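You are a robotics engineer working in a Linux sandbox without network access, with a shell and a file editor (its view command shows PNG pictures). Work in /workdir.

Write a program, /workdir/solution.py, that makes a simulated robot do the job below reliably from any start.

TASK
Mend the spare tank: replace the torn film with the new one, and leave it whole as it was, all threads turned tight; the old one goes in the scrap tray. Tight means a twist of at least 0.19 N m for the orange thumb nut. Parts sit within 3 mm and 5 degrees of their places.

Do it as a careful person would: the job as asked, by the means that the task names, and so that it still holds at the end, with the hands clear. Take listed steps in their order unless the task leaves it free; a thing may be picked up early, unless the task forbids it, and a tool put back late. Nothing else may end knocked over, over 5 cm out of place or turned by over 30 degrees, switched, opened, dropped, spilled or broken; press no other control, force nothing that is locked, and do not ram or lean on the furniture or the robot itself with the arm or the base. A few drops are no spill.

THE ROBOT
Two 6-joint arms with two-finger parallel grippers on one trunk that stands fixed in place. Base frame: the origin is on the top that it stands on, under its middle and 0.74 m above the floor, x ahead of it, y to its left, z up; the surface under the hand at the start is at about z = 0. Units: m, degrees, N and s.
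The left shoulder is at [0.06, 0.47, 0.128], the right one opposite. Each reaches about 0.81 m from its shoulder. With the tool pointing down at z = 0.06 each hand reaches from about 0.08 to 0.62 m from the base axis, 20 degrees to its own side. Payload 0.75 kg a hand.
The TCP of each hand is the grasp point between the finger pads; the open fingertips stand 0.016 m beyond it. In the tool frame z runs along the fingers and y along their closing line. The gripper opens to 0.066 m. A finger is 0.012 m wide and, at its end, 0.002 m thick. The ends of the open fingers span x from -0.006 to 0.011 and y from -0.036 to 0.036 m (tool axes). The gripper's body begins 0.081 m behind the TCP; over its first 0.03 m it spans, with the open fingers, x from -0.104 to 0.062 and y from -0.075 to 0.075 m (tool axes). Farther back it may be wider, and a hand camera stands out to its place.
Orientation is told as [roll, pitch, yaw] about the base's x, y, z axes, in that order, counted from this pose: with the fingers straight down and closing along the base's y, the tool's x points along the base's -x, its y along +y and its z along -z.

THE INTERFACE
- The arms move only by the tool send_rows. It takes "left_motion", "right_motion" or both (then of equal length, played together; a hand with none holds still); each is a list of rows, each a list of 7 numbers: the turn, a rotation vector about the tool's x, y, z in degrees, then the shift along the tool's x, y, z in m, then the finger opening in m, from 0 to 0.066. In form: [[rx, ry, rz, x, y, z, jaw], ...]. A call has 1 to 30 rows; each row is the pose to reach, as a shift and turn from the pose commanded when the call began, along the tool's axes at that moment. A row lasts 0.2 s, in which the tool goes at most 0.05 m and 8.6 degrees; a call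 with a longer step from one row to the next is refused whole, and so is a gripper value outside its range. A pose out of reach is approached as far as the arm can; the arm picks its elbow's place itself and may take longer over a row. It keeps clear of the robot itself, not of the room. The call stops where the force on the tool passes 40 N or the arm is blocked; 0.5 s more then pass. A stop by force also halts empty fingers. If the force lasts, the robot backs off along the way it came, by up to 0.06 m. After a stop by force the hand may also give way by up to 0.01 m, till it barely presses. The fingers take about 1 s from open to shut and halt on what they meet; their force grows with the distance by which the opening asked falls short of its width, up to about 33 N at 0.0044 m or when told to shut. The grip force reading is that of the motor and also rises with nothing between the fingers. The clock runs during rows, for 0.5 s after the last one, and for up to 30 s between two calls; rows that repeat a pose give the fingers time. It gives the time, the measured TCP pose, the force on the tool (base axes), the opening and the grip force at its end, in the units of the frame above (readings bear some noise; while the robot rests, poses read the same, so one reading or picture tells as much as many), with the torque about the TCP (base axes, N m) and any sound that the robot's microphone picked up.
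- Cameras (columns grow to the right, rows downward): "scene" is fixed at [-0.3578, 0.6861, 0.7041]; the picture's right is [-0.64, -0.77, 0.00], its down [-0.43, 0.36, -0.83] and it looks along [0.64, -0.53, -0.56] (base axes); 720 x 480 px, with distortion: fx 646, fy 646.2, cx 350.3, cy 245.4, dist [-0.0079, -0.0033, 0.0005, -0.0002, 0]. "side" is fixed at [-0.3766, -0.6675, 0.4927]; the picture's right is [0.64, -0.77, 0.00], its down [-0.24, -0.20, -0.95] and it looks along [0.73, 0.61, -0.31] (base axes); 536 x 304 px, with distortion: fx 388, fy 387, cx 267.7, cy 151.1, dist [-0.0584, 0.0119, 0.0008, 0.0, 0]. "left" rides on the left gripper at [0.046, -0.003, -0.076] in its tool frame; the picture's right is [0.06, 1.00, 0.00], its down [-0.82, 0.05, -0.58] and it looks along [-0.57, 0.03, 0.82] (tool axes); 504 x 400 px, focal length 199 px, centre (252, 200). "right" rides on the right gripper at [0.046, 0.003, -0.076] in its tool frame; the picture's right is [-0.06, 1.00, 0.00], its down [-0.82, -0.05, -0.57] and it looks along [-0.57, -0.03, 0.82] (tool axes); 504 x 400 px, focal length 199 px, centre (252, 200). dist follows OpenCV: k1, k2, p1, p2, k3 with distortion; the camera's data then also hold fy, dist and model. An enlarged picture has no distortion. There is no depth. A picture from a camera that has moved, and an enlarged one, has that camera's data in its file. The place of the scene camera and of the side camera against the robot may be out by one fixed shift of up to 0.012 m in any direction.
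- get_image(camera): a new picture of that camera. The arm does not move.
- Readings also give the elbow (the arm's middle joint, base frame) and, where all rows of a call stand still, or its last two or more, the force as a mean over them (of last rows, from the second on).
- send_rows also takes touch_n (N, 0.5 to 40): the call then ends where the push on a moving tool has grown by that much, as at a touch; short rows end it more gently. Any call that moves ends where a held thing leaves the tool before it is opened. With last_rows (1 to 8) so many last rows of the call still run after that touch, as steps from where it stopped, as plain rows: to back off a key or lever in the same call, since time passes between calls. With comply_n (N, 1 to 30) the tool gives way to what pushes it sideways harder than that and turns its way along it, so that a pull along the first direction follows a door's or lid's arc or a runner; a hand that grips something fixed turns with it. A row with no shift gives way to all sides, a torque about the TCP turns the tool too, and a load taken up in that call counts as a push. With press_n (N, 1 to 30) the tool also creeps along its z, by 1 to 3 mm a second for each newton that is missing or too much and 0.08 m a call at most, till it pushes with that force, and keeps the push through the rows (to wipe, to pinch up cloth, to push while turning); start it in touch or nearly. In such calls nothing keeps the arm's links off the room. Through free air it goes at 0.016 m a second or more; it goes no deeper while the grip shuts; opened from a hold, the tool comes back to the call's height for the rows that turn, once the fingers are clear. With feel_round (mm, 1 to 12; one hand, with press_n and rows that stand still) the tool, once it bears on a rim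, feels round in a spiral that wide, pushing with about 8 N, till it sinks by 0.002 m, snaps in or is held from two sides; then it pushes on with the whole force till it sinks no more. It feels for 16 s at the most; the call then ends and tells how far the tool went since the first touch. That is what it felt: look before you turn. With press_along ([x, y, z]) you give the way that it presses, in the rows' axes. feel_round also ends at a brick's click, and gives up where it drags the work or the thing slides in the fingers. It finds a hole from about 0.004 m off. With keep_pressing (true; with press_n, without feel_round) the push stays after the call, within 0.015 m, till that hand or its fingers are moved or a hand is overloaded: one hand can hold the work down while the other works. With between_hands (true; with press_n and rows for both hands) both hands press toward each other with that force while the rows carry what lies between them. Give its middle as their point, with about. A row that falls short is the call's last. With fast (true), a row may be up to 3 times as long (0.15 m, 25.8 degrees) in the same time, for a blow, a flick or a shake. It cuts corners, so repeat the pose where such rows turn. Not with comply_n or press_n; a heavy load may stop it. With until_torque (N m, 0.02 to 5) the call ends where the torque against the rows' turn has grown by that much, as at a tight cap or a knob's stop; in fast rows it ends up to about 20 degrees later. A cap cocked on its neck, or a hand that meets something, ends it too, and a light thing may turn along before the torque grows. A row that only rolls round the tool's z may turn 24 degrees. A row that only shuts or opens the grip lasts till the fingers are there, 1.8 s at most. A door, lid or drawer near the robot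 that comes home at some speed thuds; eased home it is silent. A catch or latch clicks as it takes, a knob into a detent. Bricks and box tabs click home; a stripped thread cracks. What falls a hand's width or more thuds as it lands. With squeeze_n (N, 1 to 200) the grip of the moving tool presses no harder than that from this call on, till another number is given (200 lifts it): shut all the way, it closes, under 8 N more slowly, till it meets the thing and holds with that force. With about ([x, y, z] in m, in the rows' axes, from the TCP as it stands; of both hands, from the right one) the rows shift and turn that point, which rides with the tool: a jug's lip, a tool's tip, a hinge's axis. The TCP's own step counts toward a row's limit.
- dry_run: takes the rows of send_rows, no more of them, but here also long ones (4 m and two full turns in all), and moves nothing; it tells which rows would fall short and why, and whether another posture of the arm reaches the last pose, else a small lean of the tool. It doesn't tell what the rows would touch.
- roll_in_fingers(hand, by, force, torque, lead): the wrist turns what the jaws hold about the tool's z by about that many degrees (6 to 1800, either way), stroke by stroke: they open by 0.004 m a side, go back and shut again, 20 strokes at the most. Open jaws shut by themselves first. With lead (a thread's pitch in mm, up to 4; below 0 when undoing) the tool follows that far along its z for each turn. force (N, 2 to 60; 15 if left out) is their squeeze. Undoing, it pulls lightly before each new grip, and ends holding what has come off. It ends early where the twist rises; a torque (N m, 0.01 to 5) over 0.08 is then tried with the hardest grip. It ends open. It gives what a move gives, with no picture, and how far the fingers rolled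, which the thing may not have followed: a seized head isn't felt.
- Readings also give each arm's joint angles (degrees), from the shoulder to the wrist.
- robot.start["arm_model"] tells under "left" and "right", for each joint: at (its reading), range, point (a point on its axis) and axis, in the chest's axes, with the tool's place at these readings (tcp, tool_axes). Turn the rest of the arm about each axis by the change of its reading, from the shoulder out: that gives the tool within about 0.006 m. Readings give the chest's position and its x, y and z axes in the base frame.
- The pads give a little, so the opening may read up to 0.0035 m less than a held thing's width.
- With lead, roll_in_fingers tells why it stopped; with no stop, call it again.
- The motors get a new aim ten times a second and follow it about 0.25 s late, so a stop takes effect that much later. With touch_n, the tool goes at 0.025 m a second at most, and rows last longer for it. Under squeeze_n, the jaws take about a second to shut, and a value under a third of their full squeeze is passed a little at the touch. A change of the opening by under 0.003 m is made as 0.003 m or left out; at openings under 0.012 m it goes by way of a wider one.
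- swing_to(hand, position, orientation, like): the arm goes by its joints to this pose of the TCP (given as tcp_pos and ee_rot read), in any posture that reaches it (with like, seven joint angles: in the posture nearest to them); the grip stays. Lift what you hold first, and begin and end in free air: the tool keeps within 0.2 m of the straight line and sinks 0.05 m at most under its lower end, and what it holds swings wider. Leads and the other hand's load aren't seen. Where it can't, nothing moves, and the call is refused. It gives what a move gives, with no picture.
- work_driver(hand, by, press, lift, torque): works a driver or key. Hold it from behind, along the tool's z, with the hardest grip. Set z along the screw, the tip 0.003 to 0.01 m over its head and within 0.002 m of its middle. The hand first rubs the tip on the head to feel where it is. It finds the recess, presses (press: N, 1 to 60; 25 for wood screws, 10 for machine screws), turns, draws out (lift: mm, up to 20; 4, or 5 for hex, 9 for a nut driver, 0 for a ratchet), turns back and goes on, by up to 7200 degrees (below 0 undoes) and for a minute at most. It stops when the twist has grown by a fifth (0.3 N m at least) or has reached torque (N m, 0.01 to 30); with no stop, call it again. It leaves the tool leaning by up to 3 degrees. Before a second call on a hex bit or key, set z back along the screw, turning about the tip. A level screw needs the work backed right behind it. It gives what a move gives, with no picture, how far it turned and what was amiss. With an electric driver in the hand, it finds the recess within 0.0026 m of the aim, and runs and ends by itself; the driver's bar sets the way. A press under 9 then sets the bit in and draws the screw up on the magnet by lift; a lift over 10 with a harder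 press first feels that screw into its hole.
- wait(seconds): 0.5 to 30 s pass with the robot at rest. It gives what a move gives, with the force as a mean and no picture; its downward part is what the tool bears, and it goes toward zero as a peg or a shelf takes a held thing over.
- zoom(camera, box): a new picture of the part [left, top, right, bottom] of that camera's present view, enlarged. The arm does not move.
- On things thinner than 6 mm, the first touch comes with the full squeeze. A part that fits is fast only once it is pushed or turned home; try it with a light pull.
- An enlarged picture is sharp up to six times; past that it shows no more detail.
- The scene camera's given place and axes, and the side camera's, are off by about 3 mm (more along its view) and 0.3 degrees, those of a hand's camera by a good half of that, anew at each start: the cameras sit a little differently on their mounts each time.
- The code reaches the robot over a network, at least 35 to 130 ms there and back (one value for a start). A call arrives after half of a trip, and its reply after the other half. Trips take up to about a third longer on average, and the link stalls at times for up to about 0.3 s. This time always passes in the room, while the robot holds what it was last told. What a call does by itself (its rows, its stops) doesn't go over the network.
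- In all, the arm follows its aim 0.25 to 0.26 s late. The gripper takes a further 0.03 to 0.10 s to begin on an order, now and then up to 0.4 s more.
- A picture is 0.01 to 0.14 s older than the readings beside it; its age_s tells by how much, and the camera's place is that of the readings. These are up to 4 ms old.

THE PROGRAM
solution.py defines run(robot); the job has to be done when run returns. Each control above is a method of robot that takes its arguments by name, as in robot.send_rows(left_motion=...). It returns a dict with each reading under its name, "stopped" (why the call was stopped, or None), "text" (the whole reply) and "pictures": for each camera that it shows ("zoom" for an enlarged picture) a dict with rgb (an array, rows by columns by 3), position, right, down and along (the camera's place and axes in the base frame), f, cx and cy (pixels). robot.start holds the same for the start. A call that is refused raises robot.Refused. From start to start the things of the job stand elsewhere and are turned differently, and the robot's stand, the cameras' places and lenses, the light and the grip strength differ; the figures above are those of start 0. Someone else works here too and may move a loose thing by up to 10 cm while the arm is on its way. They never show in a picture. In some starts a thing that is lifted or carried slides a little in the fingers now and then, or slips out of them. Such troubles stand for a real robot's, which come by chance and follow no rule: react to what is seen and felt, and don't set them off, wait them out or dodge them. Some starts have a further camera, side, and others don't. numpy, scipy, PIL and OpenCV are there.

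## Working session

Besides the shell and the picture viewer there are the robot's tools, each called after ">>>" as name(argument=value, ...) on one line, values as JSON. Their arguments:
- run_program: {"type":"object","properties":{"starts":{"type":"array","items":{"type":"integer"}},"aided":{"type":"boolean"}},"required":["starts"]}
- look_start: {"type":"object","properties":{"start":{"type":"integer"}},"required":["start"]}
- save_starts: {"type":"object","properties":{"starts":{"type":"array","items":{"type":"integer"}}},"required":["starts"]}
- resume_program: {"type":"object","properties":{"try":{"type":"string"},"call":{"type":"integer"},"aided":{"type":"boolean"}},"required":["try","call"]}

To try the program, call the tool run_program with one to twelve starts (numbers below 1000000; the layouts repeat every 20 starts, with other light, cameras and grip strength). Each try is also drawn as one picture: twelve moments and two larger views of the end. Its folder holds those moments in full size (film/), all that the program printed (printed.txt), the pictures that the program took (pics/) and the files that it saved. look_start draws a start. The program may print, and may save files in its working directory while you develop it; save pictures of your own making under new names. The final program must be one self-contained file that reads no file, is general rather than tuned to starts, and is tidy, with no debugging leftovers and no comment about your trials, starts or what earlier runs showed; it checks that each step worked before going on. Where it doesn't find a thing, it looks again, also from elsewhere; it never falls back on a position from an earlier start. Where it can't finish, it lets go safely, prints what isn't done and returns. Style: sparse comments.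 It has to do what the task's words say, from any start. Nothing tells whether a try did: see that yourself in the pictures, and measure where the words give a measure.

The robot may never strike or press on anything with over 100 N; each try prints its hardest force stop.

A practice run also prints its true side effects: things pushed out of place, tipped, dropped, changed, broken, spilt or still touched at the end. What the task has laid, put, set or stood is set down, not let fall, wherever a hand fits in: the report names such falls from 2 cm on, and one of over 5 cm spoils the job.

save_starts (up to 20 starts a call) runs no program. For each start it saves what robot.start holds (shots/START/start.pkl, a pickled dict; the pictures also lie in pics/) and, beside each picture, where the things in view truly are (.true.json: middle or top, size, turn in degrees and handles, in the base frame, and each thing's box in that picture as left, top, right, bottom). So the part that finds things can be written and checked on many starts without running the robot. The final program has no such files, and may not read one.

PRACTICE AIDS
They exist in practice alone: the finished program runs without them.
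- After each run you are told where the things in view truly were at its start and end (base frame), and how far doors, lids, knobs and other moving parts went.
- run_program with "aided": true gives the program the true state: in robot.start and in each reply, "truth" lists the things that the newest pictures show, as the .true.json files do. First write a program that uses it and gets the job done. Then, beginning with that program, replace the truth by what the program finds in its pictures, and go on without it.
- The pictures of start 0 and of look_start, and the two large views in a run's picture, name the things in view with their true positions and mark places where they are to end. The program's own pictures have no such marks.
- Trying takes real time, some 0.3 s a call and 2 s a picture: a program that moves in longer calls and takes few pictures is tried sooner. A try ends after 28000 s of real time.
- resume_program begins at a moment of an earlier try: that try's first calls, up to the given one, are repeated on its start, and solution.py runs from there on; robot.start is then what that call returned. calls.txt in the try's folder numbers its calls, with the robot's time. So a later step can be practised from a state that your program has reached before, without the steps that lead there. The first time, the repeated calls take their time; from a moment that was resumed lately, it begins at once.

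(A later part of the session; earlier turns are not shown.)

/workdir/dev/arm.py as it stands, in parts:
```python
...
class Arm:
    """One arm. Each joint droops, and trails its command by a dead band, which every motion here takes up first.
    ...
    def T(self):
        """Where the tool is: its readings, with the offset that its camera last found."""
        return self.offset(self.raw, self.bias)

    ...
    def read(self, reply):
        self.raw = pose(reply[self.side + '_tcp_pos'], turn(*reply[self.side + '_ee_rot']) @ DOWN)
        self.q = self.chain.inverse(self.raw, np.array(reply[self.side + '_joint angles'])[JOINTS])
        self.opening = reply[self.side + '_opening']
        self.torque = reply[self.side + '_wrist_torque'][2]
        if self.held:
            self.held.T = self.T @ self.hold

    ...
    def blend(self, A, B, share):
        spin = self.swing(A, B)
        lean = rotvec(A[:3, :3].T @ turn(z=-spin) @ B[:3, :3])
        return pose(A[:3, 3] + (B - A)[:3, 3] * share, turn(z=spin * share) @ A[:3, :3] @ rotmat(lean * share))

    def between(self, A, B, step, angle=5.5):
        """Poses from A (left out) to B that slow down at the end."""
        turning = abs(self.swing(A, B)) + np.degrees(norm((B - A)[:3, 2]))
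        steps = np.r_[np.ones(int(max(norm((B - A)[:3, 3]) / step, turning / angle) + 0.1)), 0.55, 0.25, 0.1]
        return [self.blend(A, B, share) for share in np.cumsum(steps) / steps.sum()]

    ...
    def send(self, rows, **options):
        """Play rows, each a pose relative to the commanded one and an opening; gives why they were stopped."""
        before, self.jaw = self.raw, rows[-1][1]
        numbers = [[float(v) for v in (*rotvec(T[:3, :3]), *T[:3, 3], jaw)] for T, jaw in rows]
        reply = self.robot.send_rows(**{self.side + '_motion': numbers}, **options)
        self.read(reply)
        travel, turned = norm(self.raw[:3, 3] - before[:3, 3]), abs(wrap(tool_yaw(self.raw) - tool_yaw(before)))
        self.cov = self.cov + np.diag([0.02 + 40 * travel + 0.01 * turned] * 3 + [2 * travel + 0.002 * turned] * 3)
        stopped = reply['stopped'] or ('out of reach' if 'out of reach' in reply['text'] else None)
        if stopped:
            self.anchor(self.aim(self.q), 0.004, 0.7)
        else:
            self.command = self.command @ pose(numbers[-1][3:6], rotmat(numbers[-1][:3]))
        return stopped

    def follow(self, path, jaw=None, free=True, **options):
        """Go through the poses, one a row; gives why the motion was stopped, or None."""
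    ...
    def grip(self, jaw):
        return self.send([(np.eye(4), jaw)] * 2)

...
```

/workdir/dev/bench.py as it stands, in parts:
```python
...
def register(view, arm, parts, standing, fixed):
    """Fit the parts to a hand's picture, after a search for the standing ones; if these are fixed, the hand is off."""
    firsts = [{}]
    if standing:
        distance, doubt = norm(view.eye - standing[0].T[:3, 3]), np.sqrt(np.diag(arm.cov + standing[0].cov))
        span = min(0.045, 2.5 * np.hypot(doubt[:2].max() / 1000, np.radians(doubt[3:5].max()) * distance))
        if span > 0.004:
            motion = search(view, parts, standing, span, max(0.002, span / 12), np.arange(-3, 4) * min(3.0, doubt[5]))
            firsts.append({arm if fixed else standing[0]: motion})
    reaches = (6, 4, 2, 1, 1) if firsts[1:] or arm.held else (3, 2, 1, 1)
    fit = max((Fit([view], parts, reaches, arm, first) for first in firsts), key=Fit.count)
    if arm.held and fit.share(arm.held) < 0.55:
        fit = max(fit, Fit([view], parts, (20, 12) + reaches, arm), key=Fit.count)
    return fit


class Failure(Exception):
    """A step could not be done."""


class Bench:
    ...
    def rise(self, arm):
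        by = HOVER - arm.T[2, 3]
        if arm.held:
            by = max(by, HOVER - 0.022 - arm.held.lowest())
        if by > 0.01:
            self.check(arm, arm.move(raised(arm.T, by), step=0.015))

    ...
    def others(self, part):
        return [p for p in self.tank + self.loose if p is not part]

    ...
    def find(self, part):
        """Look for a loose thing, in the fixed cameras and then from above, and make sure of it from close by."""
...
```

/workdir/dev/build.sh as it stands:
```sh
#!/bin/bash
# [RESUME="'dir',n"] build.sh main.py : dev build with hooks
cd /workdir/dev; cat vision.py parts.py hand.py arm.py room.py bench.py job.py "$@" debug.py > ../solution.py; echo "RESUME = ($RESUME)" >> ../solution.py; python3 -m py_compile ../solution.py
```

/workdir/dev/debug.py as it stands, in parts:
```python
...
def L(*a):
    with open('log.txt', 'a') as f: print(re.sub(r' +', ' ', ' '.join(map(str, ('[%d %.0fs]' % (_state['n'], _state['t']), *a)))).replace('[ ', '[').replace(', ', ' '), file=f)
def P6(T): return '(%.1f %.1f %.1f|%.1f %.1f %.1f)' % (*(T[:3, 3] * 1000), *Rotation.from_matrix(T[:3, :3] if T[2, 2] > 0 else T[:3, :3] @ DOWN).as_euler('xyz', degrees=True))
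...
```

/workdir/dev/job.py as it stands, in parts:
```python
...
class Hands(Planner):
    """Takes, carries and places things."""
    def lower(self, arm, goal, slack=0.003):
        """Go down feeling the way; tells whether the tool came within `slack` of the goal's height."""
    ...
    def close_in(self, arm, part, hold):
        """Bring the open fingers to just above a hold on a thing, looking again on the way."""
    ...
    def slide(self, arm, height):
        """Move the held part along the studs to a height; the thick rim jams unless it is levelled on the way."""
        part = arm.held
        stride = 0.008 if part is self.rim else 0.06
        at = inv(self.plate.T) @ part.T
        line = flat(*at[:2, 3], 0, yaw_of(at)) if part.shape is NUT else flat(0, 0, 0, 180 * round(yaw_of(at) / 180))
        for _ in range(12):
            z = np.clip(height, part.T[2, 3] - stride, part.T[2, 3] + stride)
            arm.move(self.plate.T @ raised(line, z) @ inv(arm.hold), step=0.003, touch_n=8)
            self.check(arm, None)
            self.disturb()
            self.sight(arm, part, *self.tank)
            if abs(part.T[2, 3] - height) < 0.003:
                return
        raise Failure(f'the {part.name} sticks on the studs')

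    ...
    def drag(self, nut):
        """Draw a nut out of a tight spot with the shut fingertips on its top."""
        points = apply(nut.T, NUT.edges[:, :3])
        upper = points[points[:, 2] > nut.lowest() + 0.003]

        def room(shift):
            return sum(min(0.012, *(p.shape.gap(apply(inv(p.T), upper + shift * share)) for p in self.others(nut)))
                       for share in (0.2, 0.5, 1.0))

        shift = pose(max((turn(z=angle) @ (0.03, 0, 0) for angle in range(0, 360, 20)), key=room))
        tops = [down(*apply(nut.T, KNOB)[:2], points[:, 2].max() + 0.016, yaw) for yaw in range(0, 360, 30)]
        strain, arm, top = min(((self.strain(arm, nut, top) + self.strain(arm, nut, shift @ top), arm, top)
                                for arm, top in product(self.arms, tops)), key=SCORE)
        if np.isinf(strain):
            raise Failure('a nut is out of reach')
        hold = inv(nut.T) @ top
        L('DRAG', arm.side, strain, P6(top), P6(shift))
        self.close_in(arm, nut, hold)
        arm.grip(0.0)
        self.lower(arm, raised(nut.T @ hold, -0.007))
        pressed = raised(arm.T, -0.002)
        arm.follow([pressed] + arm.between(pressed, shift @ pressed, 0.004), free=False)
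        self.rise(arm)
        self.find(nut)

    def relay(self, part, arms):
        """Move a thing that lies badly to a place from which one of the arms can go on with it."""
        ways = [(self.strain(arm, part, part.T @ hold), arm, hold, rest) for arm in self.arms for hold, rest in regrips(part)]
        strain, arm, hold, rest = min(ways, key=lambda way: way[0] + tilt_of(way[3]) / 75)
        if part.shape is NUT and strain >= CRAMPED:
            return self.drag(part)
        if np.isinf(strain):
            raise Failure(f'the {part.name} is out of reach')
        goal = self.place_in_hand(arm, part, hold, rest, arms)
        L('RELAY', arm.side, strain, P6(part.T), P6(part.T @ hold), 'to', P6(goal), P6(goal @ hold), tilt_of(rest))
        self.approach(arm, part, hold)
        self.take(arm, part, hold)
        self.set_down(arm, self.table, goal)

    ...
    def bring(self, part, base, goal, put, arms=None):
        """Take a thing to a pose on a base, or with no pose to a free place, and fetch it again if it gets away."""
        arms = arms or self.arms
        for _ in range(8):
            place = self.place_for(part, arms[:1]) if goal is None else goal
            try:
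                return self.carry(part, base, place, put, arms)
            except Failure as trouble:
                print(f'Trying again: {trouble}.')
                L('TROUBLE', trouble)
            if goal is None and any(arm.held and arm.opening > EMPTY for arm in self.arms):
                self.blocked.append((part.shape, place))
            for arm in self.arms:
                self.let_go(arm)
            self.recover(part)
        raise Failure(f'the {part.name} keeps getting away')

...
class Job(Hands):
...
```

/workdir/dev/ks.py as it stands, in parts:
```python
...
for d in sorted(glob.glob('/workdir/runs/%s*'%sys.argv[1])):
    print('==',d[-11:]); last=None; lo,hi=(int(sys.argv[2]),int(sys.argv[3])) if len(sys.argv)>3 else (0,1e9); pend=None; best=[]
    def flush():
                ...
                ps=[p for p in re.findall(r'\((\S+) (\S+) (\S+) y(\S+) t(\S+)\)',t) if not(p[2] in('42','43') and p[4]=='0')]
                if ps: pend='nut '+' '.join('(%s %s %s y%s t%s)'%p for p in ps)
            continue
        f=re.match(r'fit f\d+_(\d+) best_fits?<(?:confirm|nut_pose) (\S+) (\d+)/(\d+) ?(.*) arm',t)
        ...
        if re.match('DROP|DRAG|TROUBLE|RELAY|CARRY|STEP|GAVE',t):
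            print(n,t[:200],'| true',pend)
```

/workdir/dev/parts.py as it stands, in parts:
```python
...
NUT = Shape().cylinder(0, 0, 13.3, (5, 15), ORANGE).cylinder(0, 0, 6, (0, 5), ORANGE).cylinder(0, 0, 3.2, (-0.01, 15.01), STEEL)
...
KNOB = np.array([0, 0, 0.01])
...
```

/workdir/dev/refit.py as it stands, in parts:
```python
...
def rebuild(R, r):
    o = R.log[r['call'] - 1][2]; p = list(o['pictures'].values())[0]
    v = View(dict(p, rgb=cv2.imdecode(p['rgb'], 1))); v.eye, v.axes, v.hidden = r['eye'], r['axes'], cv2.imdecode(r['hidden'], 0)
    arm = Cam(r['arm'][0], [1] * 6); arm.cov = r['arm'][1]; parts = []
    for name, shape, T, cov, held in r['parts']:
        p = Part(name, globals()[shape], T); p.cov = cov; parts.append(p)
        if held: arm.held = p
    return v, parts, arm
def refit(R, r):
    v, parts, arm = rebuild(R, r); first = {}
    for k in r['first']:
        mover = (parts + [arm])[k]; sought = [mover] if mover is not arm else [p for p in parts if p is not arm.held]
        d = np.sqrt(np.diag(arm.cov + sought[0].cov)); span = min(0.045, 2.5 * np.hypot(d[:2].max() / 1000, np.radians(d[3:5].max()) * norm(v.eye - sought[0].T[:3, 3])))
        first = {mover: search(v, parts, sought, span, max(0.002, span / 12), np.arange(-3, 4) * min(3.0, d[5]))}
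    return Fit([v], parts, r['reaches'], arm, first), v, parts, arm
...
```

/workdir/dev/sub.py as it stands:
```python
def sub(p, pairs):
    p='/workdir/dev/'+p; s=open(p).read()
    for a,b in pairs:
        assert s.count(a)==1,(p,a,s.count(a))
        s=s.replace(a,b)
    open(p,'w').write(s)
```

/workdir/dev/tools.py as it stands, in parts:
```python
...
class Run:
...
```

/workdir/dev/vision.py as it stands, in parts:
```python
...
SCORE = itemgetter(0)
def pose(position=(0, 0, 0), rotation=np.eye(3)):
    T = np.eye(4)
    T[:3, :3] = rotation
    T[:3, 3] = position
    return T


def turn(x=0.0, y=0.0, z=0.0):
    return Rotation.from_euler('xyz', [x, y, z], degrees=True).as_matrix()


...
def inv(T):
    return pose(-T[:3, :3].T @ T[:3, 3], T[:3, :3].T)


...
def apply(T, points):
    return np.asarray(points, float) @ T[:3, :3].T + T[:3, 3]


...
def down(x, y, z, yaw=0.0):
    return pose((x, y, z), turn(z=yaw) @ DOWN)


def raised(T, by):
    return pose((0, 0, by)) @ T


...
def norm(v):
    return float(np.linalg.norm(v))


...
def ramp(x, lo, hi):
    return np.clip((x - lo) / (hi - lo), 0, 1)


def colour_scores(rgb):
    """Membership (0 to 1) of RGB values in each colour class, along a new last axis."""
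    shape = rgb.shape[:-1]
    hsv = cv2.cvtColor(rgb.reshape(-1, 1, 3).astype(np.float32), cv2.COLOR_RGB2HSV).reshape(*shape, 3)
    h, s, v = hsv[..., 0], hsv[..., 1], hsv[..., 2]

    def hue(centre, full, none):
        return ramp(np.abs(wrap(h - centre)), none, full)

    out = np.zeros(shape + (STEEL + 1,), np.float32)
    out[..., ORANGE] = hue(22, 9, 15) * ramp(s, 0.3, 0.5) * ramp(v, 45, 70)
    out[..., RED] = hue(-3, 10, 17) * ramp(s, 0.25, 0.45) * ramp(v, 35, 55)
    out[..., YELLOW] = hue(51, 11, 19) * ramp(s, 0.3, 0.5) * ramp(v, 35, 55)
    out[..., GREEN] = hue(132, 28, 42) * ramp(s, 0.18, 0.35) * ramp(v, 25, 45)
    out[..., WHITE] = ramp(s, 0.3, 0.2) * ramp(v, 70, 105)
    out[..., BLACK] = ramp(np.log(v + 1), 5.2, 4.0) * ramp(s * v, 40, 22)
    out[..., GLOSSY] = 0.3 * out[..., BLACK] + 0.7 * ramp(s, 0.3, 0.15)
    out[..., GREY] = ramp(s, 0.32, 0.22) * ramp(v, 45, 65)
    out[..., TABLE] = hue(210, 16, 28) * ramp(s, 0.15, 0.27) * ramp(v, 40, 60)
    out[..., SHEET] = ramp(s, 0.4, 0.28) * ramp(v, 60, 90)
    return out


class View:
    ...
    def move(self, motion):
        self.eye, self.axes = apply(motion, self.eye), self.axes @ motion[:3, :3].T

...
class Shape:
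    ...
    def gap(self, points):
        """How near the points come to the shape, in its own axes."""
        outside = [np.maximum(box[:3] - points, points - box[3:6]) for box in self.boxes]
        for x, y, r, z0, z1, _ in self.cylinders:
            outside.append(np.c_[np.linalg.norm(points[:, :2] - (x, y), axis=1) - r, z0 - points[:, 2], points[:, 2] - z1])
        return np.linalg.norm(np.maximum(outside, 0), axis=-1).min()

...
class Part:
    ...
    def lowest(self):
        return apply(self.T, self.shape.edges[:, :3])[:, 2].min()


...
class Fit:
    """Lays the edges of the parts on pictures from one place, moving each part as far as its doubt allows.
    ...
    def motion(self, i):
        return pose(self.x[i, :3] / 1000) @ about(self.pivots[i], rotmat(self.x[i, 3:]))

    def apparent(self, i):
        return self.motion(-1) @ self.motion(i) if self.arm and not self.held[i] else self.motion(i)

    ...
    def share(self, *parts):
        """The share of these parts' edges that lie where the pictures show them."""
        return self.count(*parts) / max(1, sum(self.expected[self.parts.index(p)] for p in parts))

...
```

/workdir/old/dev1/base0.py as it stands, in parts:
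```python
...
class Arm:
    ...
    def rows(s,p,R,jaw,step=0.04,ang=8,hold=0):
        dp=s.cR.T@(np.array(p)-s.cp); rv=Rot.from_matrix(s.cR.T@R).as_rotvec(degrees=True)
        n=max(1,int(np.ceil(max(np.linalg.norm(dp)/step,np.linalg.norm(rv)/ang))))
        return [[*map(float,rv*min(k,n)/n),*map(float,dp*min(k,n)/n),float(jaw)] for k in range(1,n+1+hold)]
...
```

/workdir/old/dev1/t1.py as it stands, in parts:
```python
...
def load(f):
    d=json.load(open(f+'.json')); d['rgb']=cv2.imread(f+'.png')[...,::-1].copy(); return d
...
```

```bash
cd /workdir; cat dev/sub.py; cat dev/t18.py dev/t19.py; grep -n "who" dev/debug.py | cut -c1-150
```

```text
def sub(p, pairs):
    p='/workdir/dev/'+p; s=open(p).read()
    for a,b in pairs:
        assert s.count(a)==1,(p,a,s.count(a))
        s=s.replace(a,b)
    open(p,'w').write(s)
import pickle,glob,sys,numpy as np
np.set_printoptions(linewidth=200)
rows=[]
for d in sorted(glob.glob('/workdir/runs/%s*'%sys.argv[1])):
    best={}
    for r in pickle.load(open(d+'/fits.pkl','rb')):
        if r['who'] in('<genexpr>','sight') and r['arm'] is not None:
            if r['call'] not in best or r['matched'].sum()>best[r['call']]['matched'].sum(): best[r['call']]=r
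    for c,r in best.items():
        S=r['parts'][0][2]
        tank=[i for i,p in enumerate(r['parts']) if not p[4] and np.linalg.norm((p[2]-S)[:2,3])<0.1 and (p[1]!='NUT' or p[2][2,3]>0.03)]
        lm=[i for i in tank if r['parts'][i][1]!='RIM']
        rows.append((int(d.split('start')[1]),c,r['matched'][lm].sum(),r['expected'][lm].sum(),r['matched'][tank].sum(),r['expected'][tank].sum(),np.linalg.norm((r['arm'][0]-S)[:2,3])*1000))
a=np.array(rows)
for name,m in(('near',a[:,6]<115),('far',a[:,6]>=115)):
    b=a[m]; print(name,len(b))
    for lo,hi in((0,10),(10,25),(25,50),(50,100),(100,200),(200,9999)):
        k=(b[:,3]>=lo)&(b[:,3]<hi); print(' landmarks',lo,hi,np.histogram(b[k,2]/np.maximum(1,b[k,3]),np.arange(0,1.01,.1))[0], 'all',np.histogram(b[k,4]/np.maximum(1,b[k,5]),np.arange(0,1.01,.1))[0])
b=a[a[:,6]<115]; print(b[b[:,4]<0.4*b[:,5]].astype(int)[:40])
# nut poses in the recorded close-ups of confirm
exec(open('/workdir/dev/refit.py').read().split("if __name__")[0])
for f in('arm','room','bench'): exec(open('/workdir/dev/%s.py'%f).read())
import time
ims=[]
for d in sorted(glob.glob('/workdir/runs/%s*'%sys.argv[1])):
    run=d.split('/')[-1]; R=Run(run); recs=pickle.load(open(d+'/fits.pkl','rb')); done=set(); tank=None
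    for r in recs:
        if r['arm'] is not None and len(r['parts'])>=8: tank=[p for p in r['parts'] if not p[4]]
        if r['who'].startswith('best_fit') and r['parts'][0][1]=='NUT' and r['call'] not in done and R.log[r['call']-1][0]=='zoom':
            done.add(r['call']); p=list(R.log[r['call']-1][2]['pictures'].values())[0]
            v=View(dict(p,rgb=cv2.imdecode(p['rgb'],1))); v.eye,v.axes,v.hidden=r['eye'],r['axes'],cv2.imdecode(r['hidden'],0)
            b=Bench.__new__(Bench); b.table=Part('t',GROUND,np.eye(4)); b.loose=[]; b.tank=[Part(n,globals()[s],T) for n,s,T,c,h in tank[:8]]
            T0=r['parts'][0][2]
            if T0[1,3]<-0.6: continue
            t=time.time(); like,T=b.nut_pose(v,Part('nut',NUT,T0),T0)
            tr=min(true_of(R,r['call'],'nut'),key=lambda t:norm(np.array(t['centre'])-T[:3,3]))
            print(run[-2:],r['call'],'%.2f'%like,(apply(T,(0,0,.0075))*1000).round(),'tilt %.0f'%tilt_of(T),'| true',np.array(tr['centre'])*1000,tr['tilt'],'%.1fs'%(time.time()-t),'  <<<<' if abs(tilt_of(T)-tr['tilt'])>10 or like<.5 else '')
            if '%s:%d'%(run[-2:],r['call']) in sys.argv[2:]:
                im=draw(v,[Part('',NUT,T)],1.8)[150:-150,230:-230].copy(); cv2.putText(im,'%s %d'%(run[-2:],r['call']),(5,20),0,.7,(0,255,255),2); ims.append(im)
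if ims: mont(ims[:20],'/tmp/a.jpg',4,450)
32:            _FITS.append(dict(call=v.call, eye=v.eye, axes=v.axes, hidden=cv2.imencode('.png', v.hidden)[1], parts=[(p.name, names[id(p.shape)], p.
34:        who = '<'.join(f.function for f in inspect.stack(0)[1:3])
36:        L('fit', name, who, ' '.join('%s %d/%d' % (p.name[:4], m, e) + (' ' + P6(self.motion(i) @ p.T) if e and (np.abs(self.x[i]).max() > .25 or s
37:        if DRAW and not (who.endswith("nut_pose") and len(a[0]) == 3):
```

```bash
cd /workdir; python3 - <<'E'
exec(open('/workdir/dev/sub.py').read())
sub('vision.py',[("hue(22, 9, 15) * ramp(s, 0.3, 0.5) * ramp(v, 45, 70)","hue(22, 9, 15) * ramp(s + 0.1 * ramp(v, 170, 230), 0.3, 0.5) * ramp(v, 45, 70)")])
sub('bench.py',[("""        fit = max(fit, Fit([view], parts, (20, 12) + reaches, arm), key=Fit.count)
    return fit
""","""        fit = max(fit, Fit([view], parts, (20, 12) + reaches, arm), key=Fit.count)
    if standing and not fixed and fit.share(*standing) < 0.7:
        found = fit.motion(parts.index(standing[0]))
        nudged = [{standing[0]: pose(turn(z=angle) @ (0.004, 0, 0)) @ found} for angle in range(0, 360, 60)]
        fit = max(fit, *(Fit([view], parts, (3, 2, 1, 1), arm, first) for first in nudged), key=Fit.count)
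    return fit
""")])
sub('arm.py',[("""        self.cov = self.cov + np.diag([0.02 + 40 * travel + 0.01 * turned] * 3 + [2 * travel + 0.002 * turned] * 3)
""","""        leaned = norm(self.raw[:3, 2] - before[:3, 2]) ** 2
        self.cov = self.cov + np.diag([0.02 + 40 * travel + 0.01 * turned + 40 * leaned] * 3
                                      + [2 * travel + 0.002 * turned + 4 * leaned] * 3)
""")])
E
cat > dev/t20.py <<'E'
# register() on recorded sightings: new against recorded
exec(open('/workdir/dev/refit.py').read().split("if __name__")[0])
for f in('arm','room','bench'): exec(open('/workdir/dev/%s.py'%f).read())
mode=sys.argv[2]; rows=[]
for d in sorted(glob.glob('/workdir/runs/%s*'%sys.argv[1])):
    run=d.split('/')[-1]; R=Run(run); calls={}
    for r in pickle.load(open(d+'/fits.pkl','rb')):
        if r['who'] in('<genexpr>','register') and r['arm'] is not None: calls.setdefault(r['call'],[]).append(r)
    for c,rs in calls.items():
        k=[list(r['first'])[0] for r in rs if r['first']]; best=max(rs,key=lambda r:r['matched'].sum())
        v,parts,arm=None,None,None
        if mode=='loose':
            if not k or k[0]==len(rs[0]['parts']) or len(best['parts'])!=len(rs[0]['parts']): continue
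            i=k[0]; old=best['matched'][i]/max(1,best['expected'][i])
            if old>0.8: continue
            v,parts,arm=rebuild(R,rs[0]); fit=register(v,arm,parts,[parts[i]],False)
            print(run[-2:],c,parts[i].name,'%.2f -> %.2f'%(old,fit.share(parts[i])),'moved',((fit.apparent(i)@parts[i].T)[:3,3]*1000-(parts[i].T[:3,3]*1000+best['x'][i,:3]+best['x'][-1,:3])).round(1))
        else:
            if R.log[c-1][0]!='zoom': continue
            r=rs[0]; v,parts,arm=rebuild(R,r); fit=Fit([v],parts,r['reaches'],arm)
            i=max((i for i,p in enumerate(parts) if p.shape is NUT),key=lambda i:r['expected'][i])
            rows.append((parts[i] is arm.held,*(fit.x[i,:3]-r['x'][i,:3]),fit.matched[i]-r['matched'][i]))
if rows:
    a=np.array(rows)
    for h in(0,1): b=a[a[:,0]==h,1:]; print(h,len(b),b.mean(0),b.std(0),np.abs(b).max(0))
E
python3 dev/t20.py 021 loose & python3 dev/t20.py 020_start8[0-5] zoom; wait
```

```text
73 144 nut 0.78 -> 0.78 moved [ 0.1  0.5 -0. ]
73 168 nut 0.77 -> 0.77 moved [ 0. -0. -0.]
73 223 nut 0.00 -> 0.00 moved [-0.1  0.2  0.1]
73 234 nut 0.78 -> 0.78 moved [-0.4 -0.2  0. ]
73 331 nut 0.78 -> 0.78 moved [-1.1  0.4 -0. ]
73 351 nut 0.78 -> 0.78 moved [-0.5 -0.   0.4]
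74 86 nut 0.26 -> 0.89 moved [-4.4 -0.8 -3. ]
74 95 nut 0.26 -> 0.94 moved [-1.8 -5.8 -2.4]
74 104 nut 0.66 -> 0.90 moved [ 0.2  0.4 -0.6]
75 91 nut 0.78 -> 0.78 moved [ 0.3  0.  -0. ]
76 224 nut 0.35 -> 0.84 moved [2.3 0.  0.5]
76 236 nut 0.41 -> 0.81 moved [2.2 0.  0.4]
76 273 nut 0.77 -> 0.78 moved [-0.1  0.   0.4]
78 116 nut 0.70 -> 0.70 moved [0.2 0.2 0.2]
78 137 nut 0.79 -> 0.79 moved [-0.2  0.3 -0. ]
78 219 nut 0.78 -> 0.78 moved [-0.  0.  0.]
78 327 nut 0.78 -> 0.78 moved [-0.  -0.1  0. ]
78 344 nut 0.78 -> 0.78 moved [-0.  0.  0.]
79 111 nut 0.00 -> 0.00 moved [0.2 0.6 0.1]
79 185 nut 0.74 -> 0.74 moved [ 0.1 -0.1 -0.2]
79 188 nut 0.80 -> 0.80 moved [-0.  -0.3 -0.2]
92 167 nut 0.79 -> 0.79 moved [-0.   0.1  0. ]
92 172 nut 0.76 -> 0.76 moved [0.  0.1 0. ]
92 187 nut 0.66 -> 0.66 moved [ 0.3 -0.1 -0. ]
92 189 nut 0.68 -> 0.68 moved [0. 0. 0.]
92 209 nut 0.76 -> 0.76 moved [-0.  -0.1 -0. ]
92 238 nut 0.78 -> 0.78 moved [-0. -0. -0.]
92 253 nut 0.65 -> 0.67 moved [ 0.1 -0.  -0. ]
92 258 nut 0.72 -> 0.72 moved [0.1 0.  0. ]
92 298 nut 0.73 -> 0.73 moved [-0. -0. -0.]
92 344 nut 0.80 -> 0.80 moved [-0. -0. -0.]
0 137 [ 0. -0.  0.  0.] [0.004 0.001 0.009 0.121] [0.036 0.006 0.082 1.   ]
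1 170 [0. 0. 0. 0.] [0. 0. 0. 0.] [0. 0. 0. 0.]
```

```bash
cd /workdir; python3 - <<'E'
exec(open('/workdir/dev/sub.py').read())
s=open('/workdir/dev/job.py').read()
a=s.index("        points = apply(nut.T, NUT.edges[:, :3])\n"); b=s.index("    def relay(self")
s=s[:a]+'''        points = apply(nut.T, NUT.edges[:, :3])
        upper = points[points[:, 2] > nut.lowest() + 0.003]
        tops = [down(*apply(nut.T, KNOB)[:2], points[:, 2].max(), yaw) @ pose(rotation=turn(y=lean)) @ pose((0, 0, -0.016))
                for lean, yaw in product((0, 25, -25, 45), range(0, 360, 30))]
        strain, arm, top = min(((self.strain(arm, nut, top) + norm(top[:2, 2]), arm, top)
                                for arm, top in product(self.arms, tops)), key=SCORE)
        if np.isinf(strain):
            raise Failure('a nut is out of reach')

        def cost(shift):
            gaps = [min(0.012, *(p.shape.gap(apply(inv(p.T), upper + shift * share)) for p in self.others(nut)))
                    for share in (0.2, 0.5, 1.0)]
            return 0.005 * self.strain(arm, nut, pose(shift) @ top) - sum(gaps)

        shift, hold = pose(min((turn(z=angle) @ (0.035, 0, 0) for angle in range(0, 360, 20)), key=cost)), inv(nut.T) @ top
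        L('DRAG', arm.side, strain, P6(top), P6(shift))
        self.close_in(arm, nut, hold)
        arm.grip(0.0)
        arm.move(raised(nut.T @ hold, 0.008))
        self.lower(arm, raised(nut.T @ hold, -0.007))
        pressed = raised(arm.T, -0.005)
        arm.follow([pressed] + arm.between(pressed, shift @ pressed, 0.004), free=False)
        self.rise(arm)
        self.find(nut)

'''+s[b:]
s=s.replace("""        for _ in range(8):
            place = self.place_for""","""        for _ in range(12):
            place = self.place_for""")
open('/workdir/dev/job.py','w').write(s)
E
cat > dev/exp11.py <<'E'


# frame drop drill
_move = Arm.move
_drill = dict(left=0, rng=None, p=0)
def _dropping(self, goal, jaw=None, step=0.03, **options):
    rng, part = _drill['rng'], self.held
    if part and part.shape is not NUT and _drill['left'] and not options and part.lowest() > 0.012 and rng.random() < _drill['p']:
        _drill['left'] -= 1
        T = self.blend(self.T, goal, rng.uniform(0.05, 1))
        _move(self, T, jaw, step)
        L('DROP', part.name, P6(part.T), '<'.join(f.function for f in inspect.stack(0)[1:4]))
        self.grip(self.opening + 0.012); self.grip(0.0)
        return 'dropped'
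    return _move(self, goal, jaw, step, **options)
Arm.move = _dropping
_bring = Hands.bring
def _b(self, part, base, goal, put, arms=None):
    _drill['rng'] = _drill['rng'] or np.random.default_rng(int(abs(self.arms[0].raw[0, 3]) * 1e7))
    _drill['left'], _drill['p'] = 1, 0.25 if put == self.slip_on else 0.4
    return _bring(self, part, base, goal, put, arms)
Hands.bring = _b
_steps0 = Job.steps
Job.steps = lambda self: [s for s in _steps0(self) if 'tightening' not in s[0]]
E
python3 - <<'E'
s=open('/workdir/dev/ks.py').read()
s=s.replace("""                if ps: pend='nut '+' '.join('(%s %s %s y%s t%s)'%p for p in ps)
            continue""","""                if ps and cur=='nut': pend='nut '+' '.join('(%s %s %s y%s t%s)'%p for p in ps)
            elif cur in t: pend=t[6:]
            continue
        if t.startswith('CARRY'): cur=t.split()[1]""").replace("pend=None;","pend=None; cur='nut';")
s=s.replace("print(n,t[:200],'| true',pend)","print(n,re.sub(r'(\\.\\d\\d)\\d+(e-\\d+)?',r'\\1',t)[:200],'| true',pend)")
open('/workdir/dev/ks.py','w').write(s)
E
dev/build.sh exp11.py
```

```text
(no output)
```

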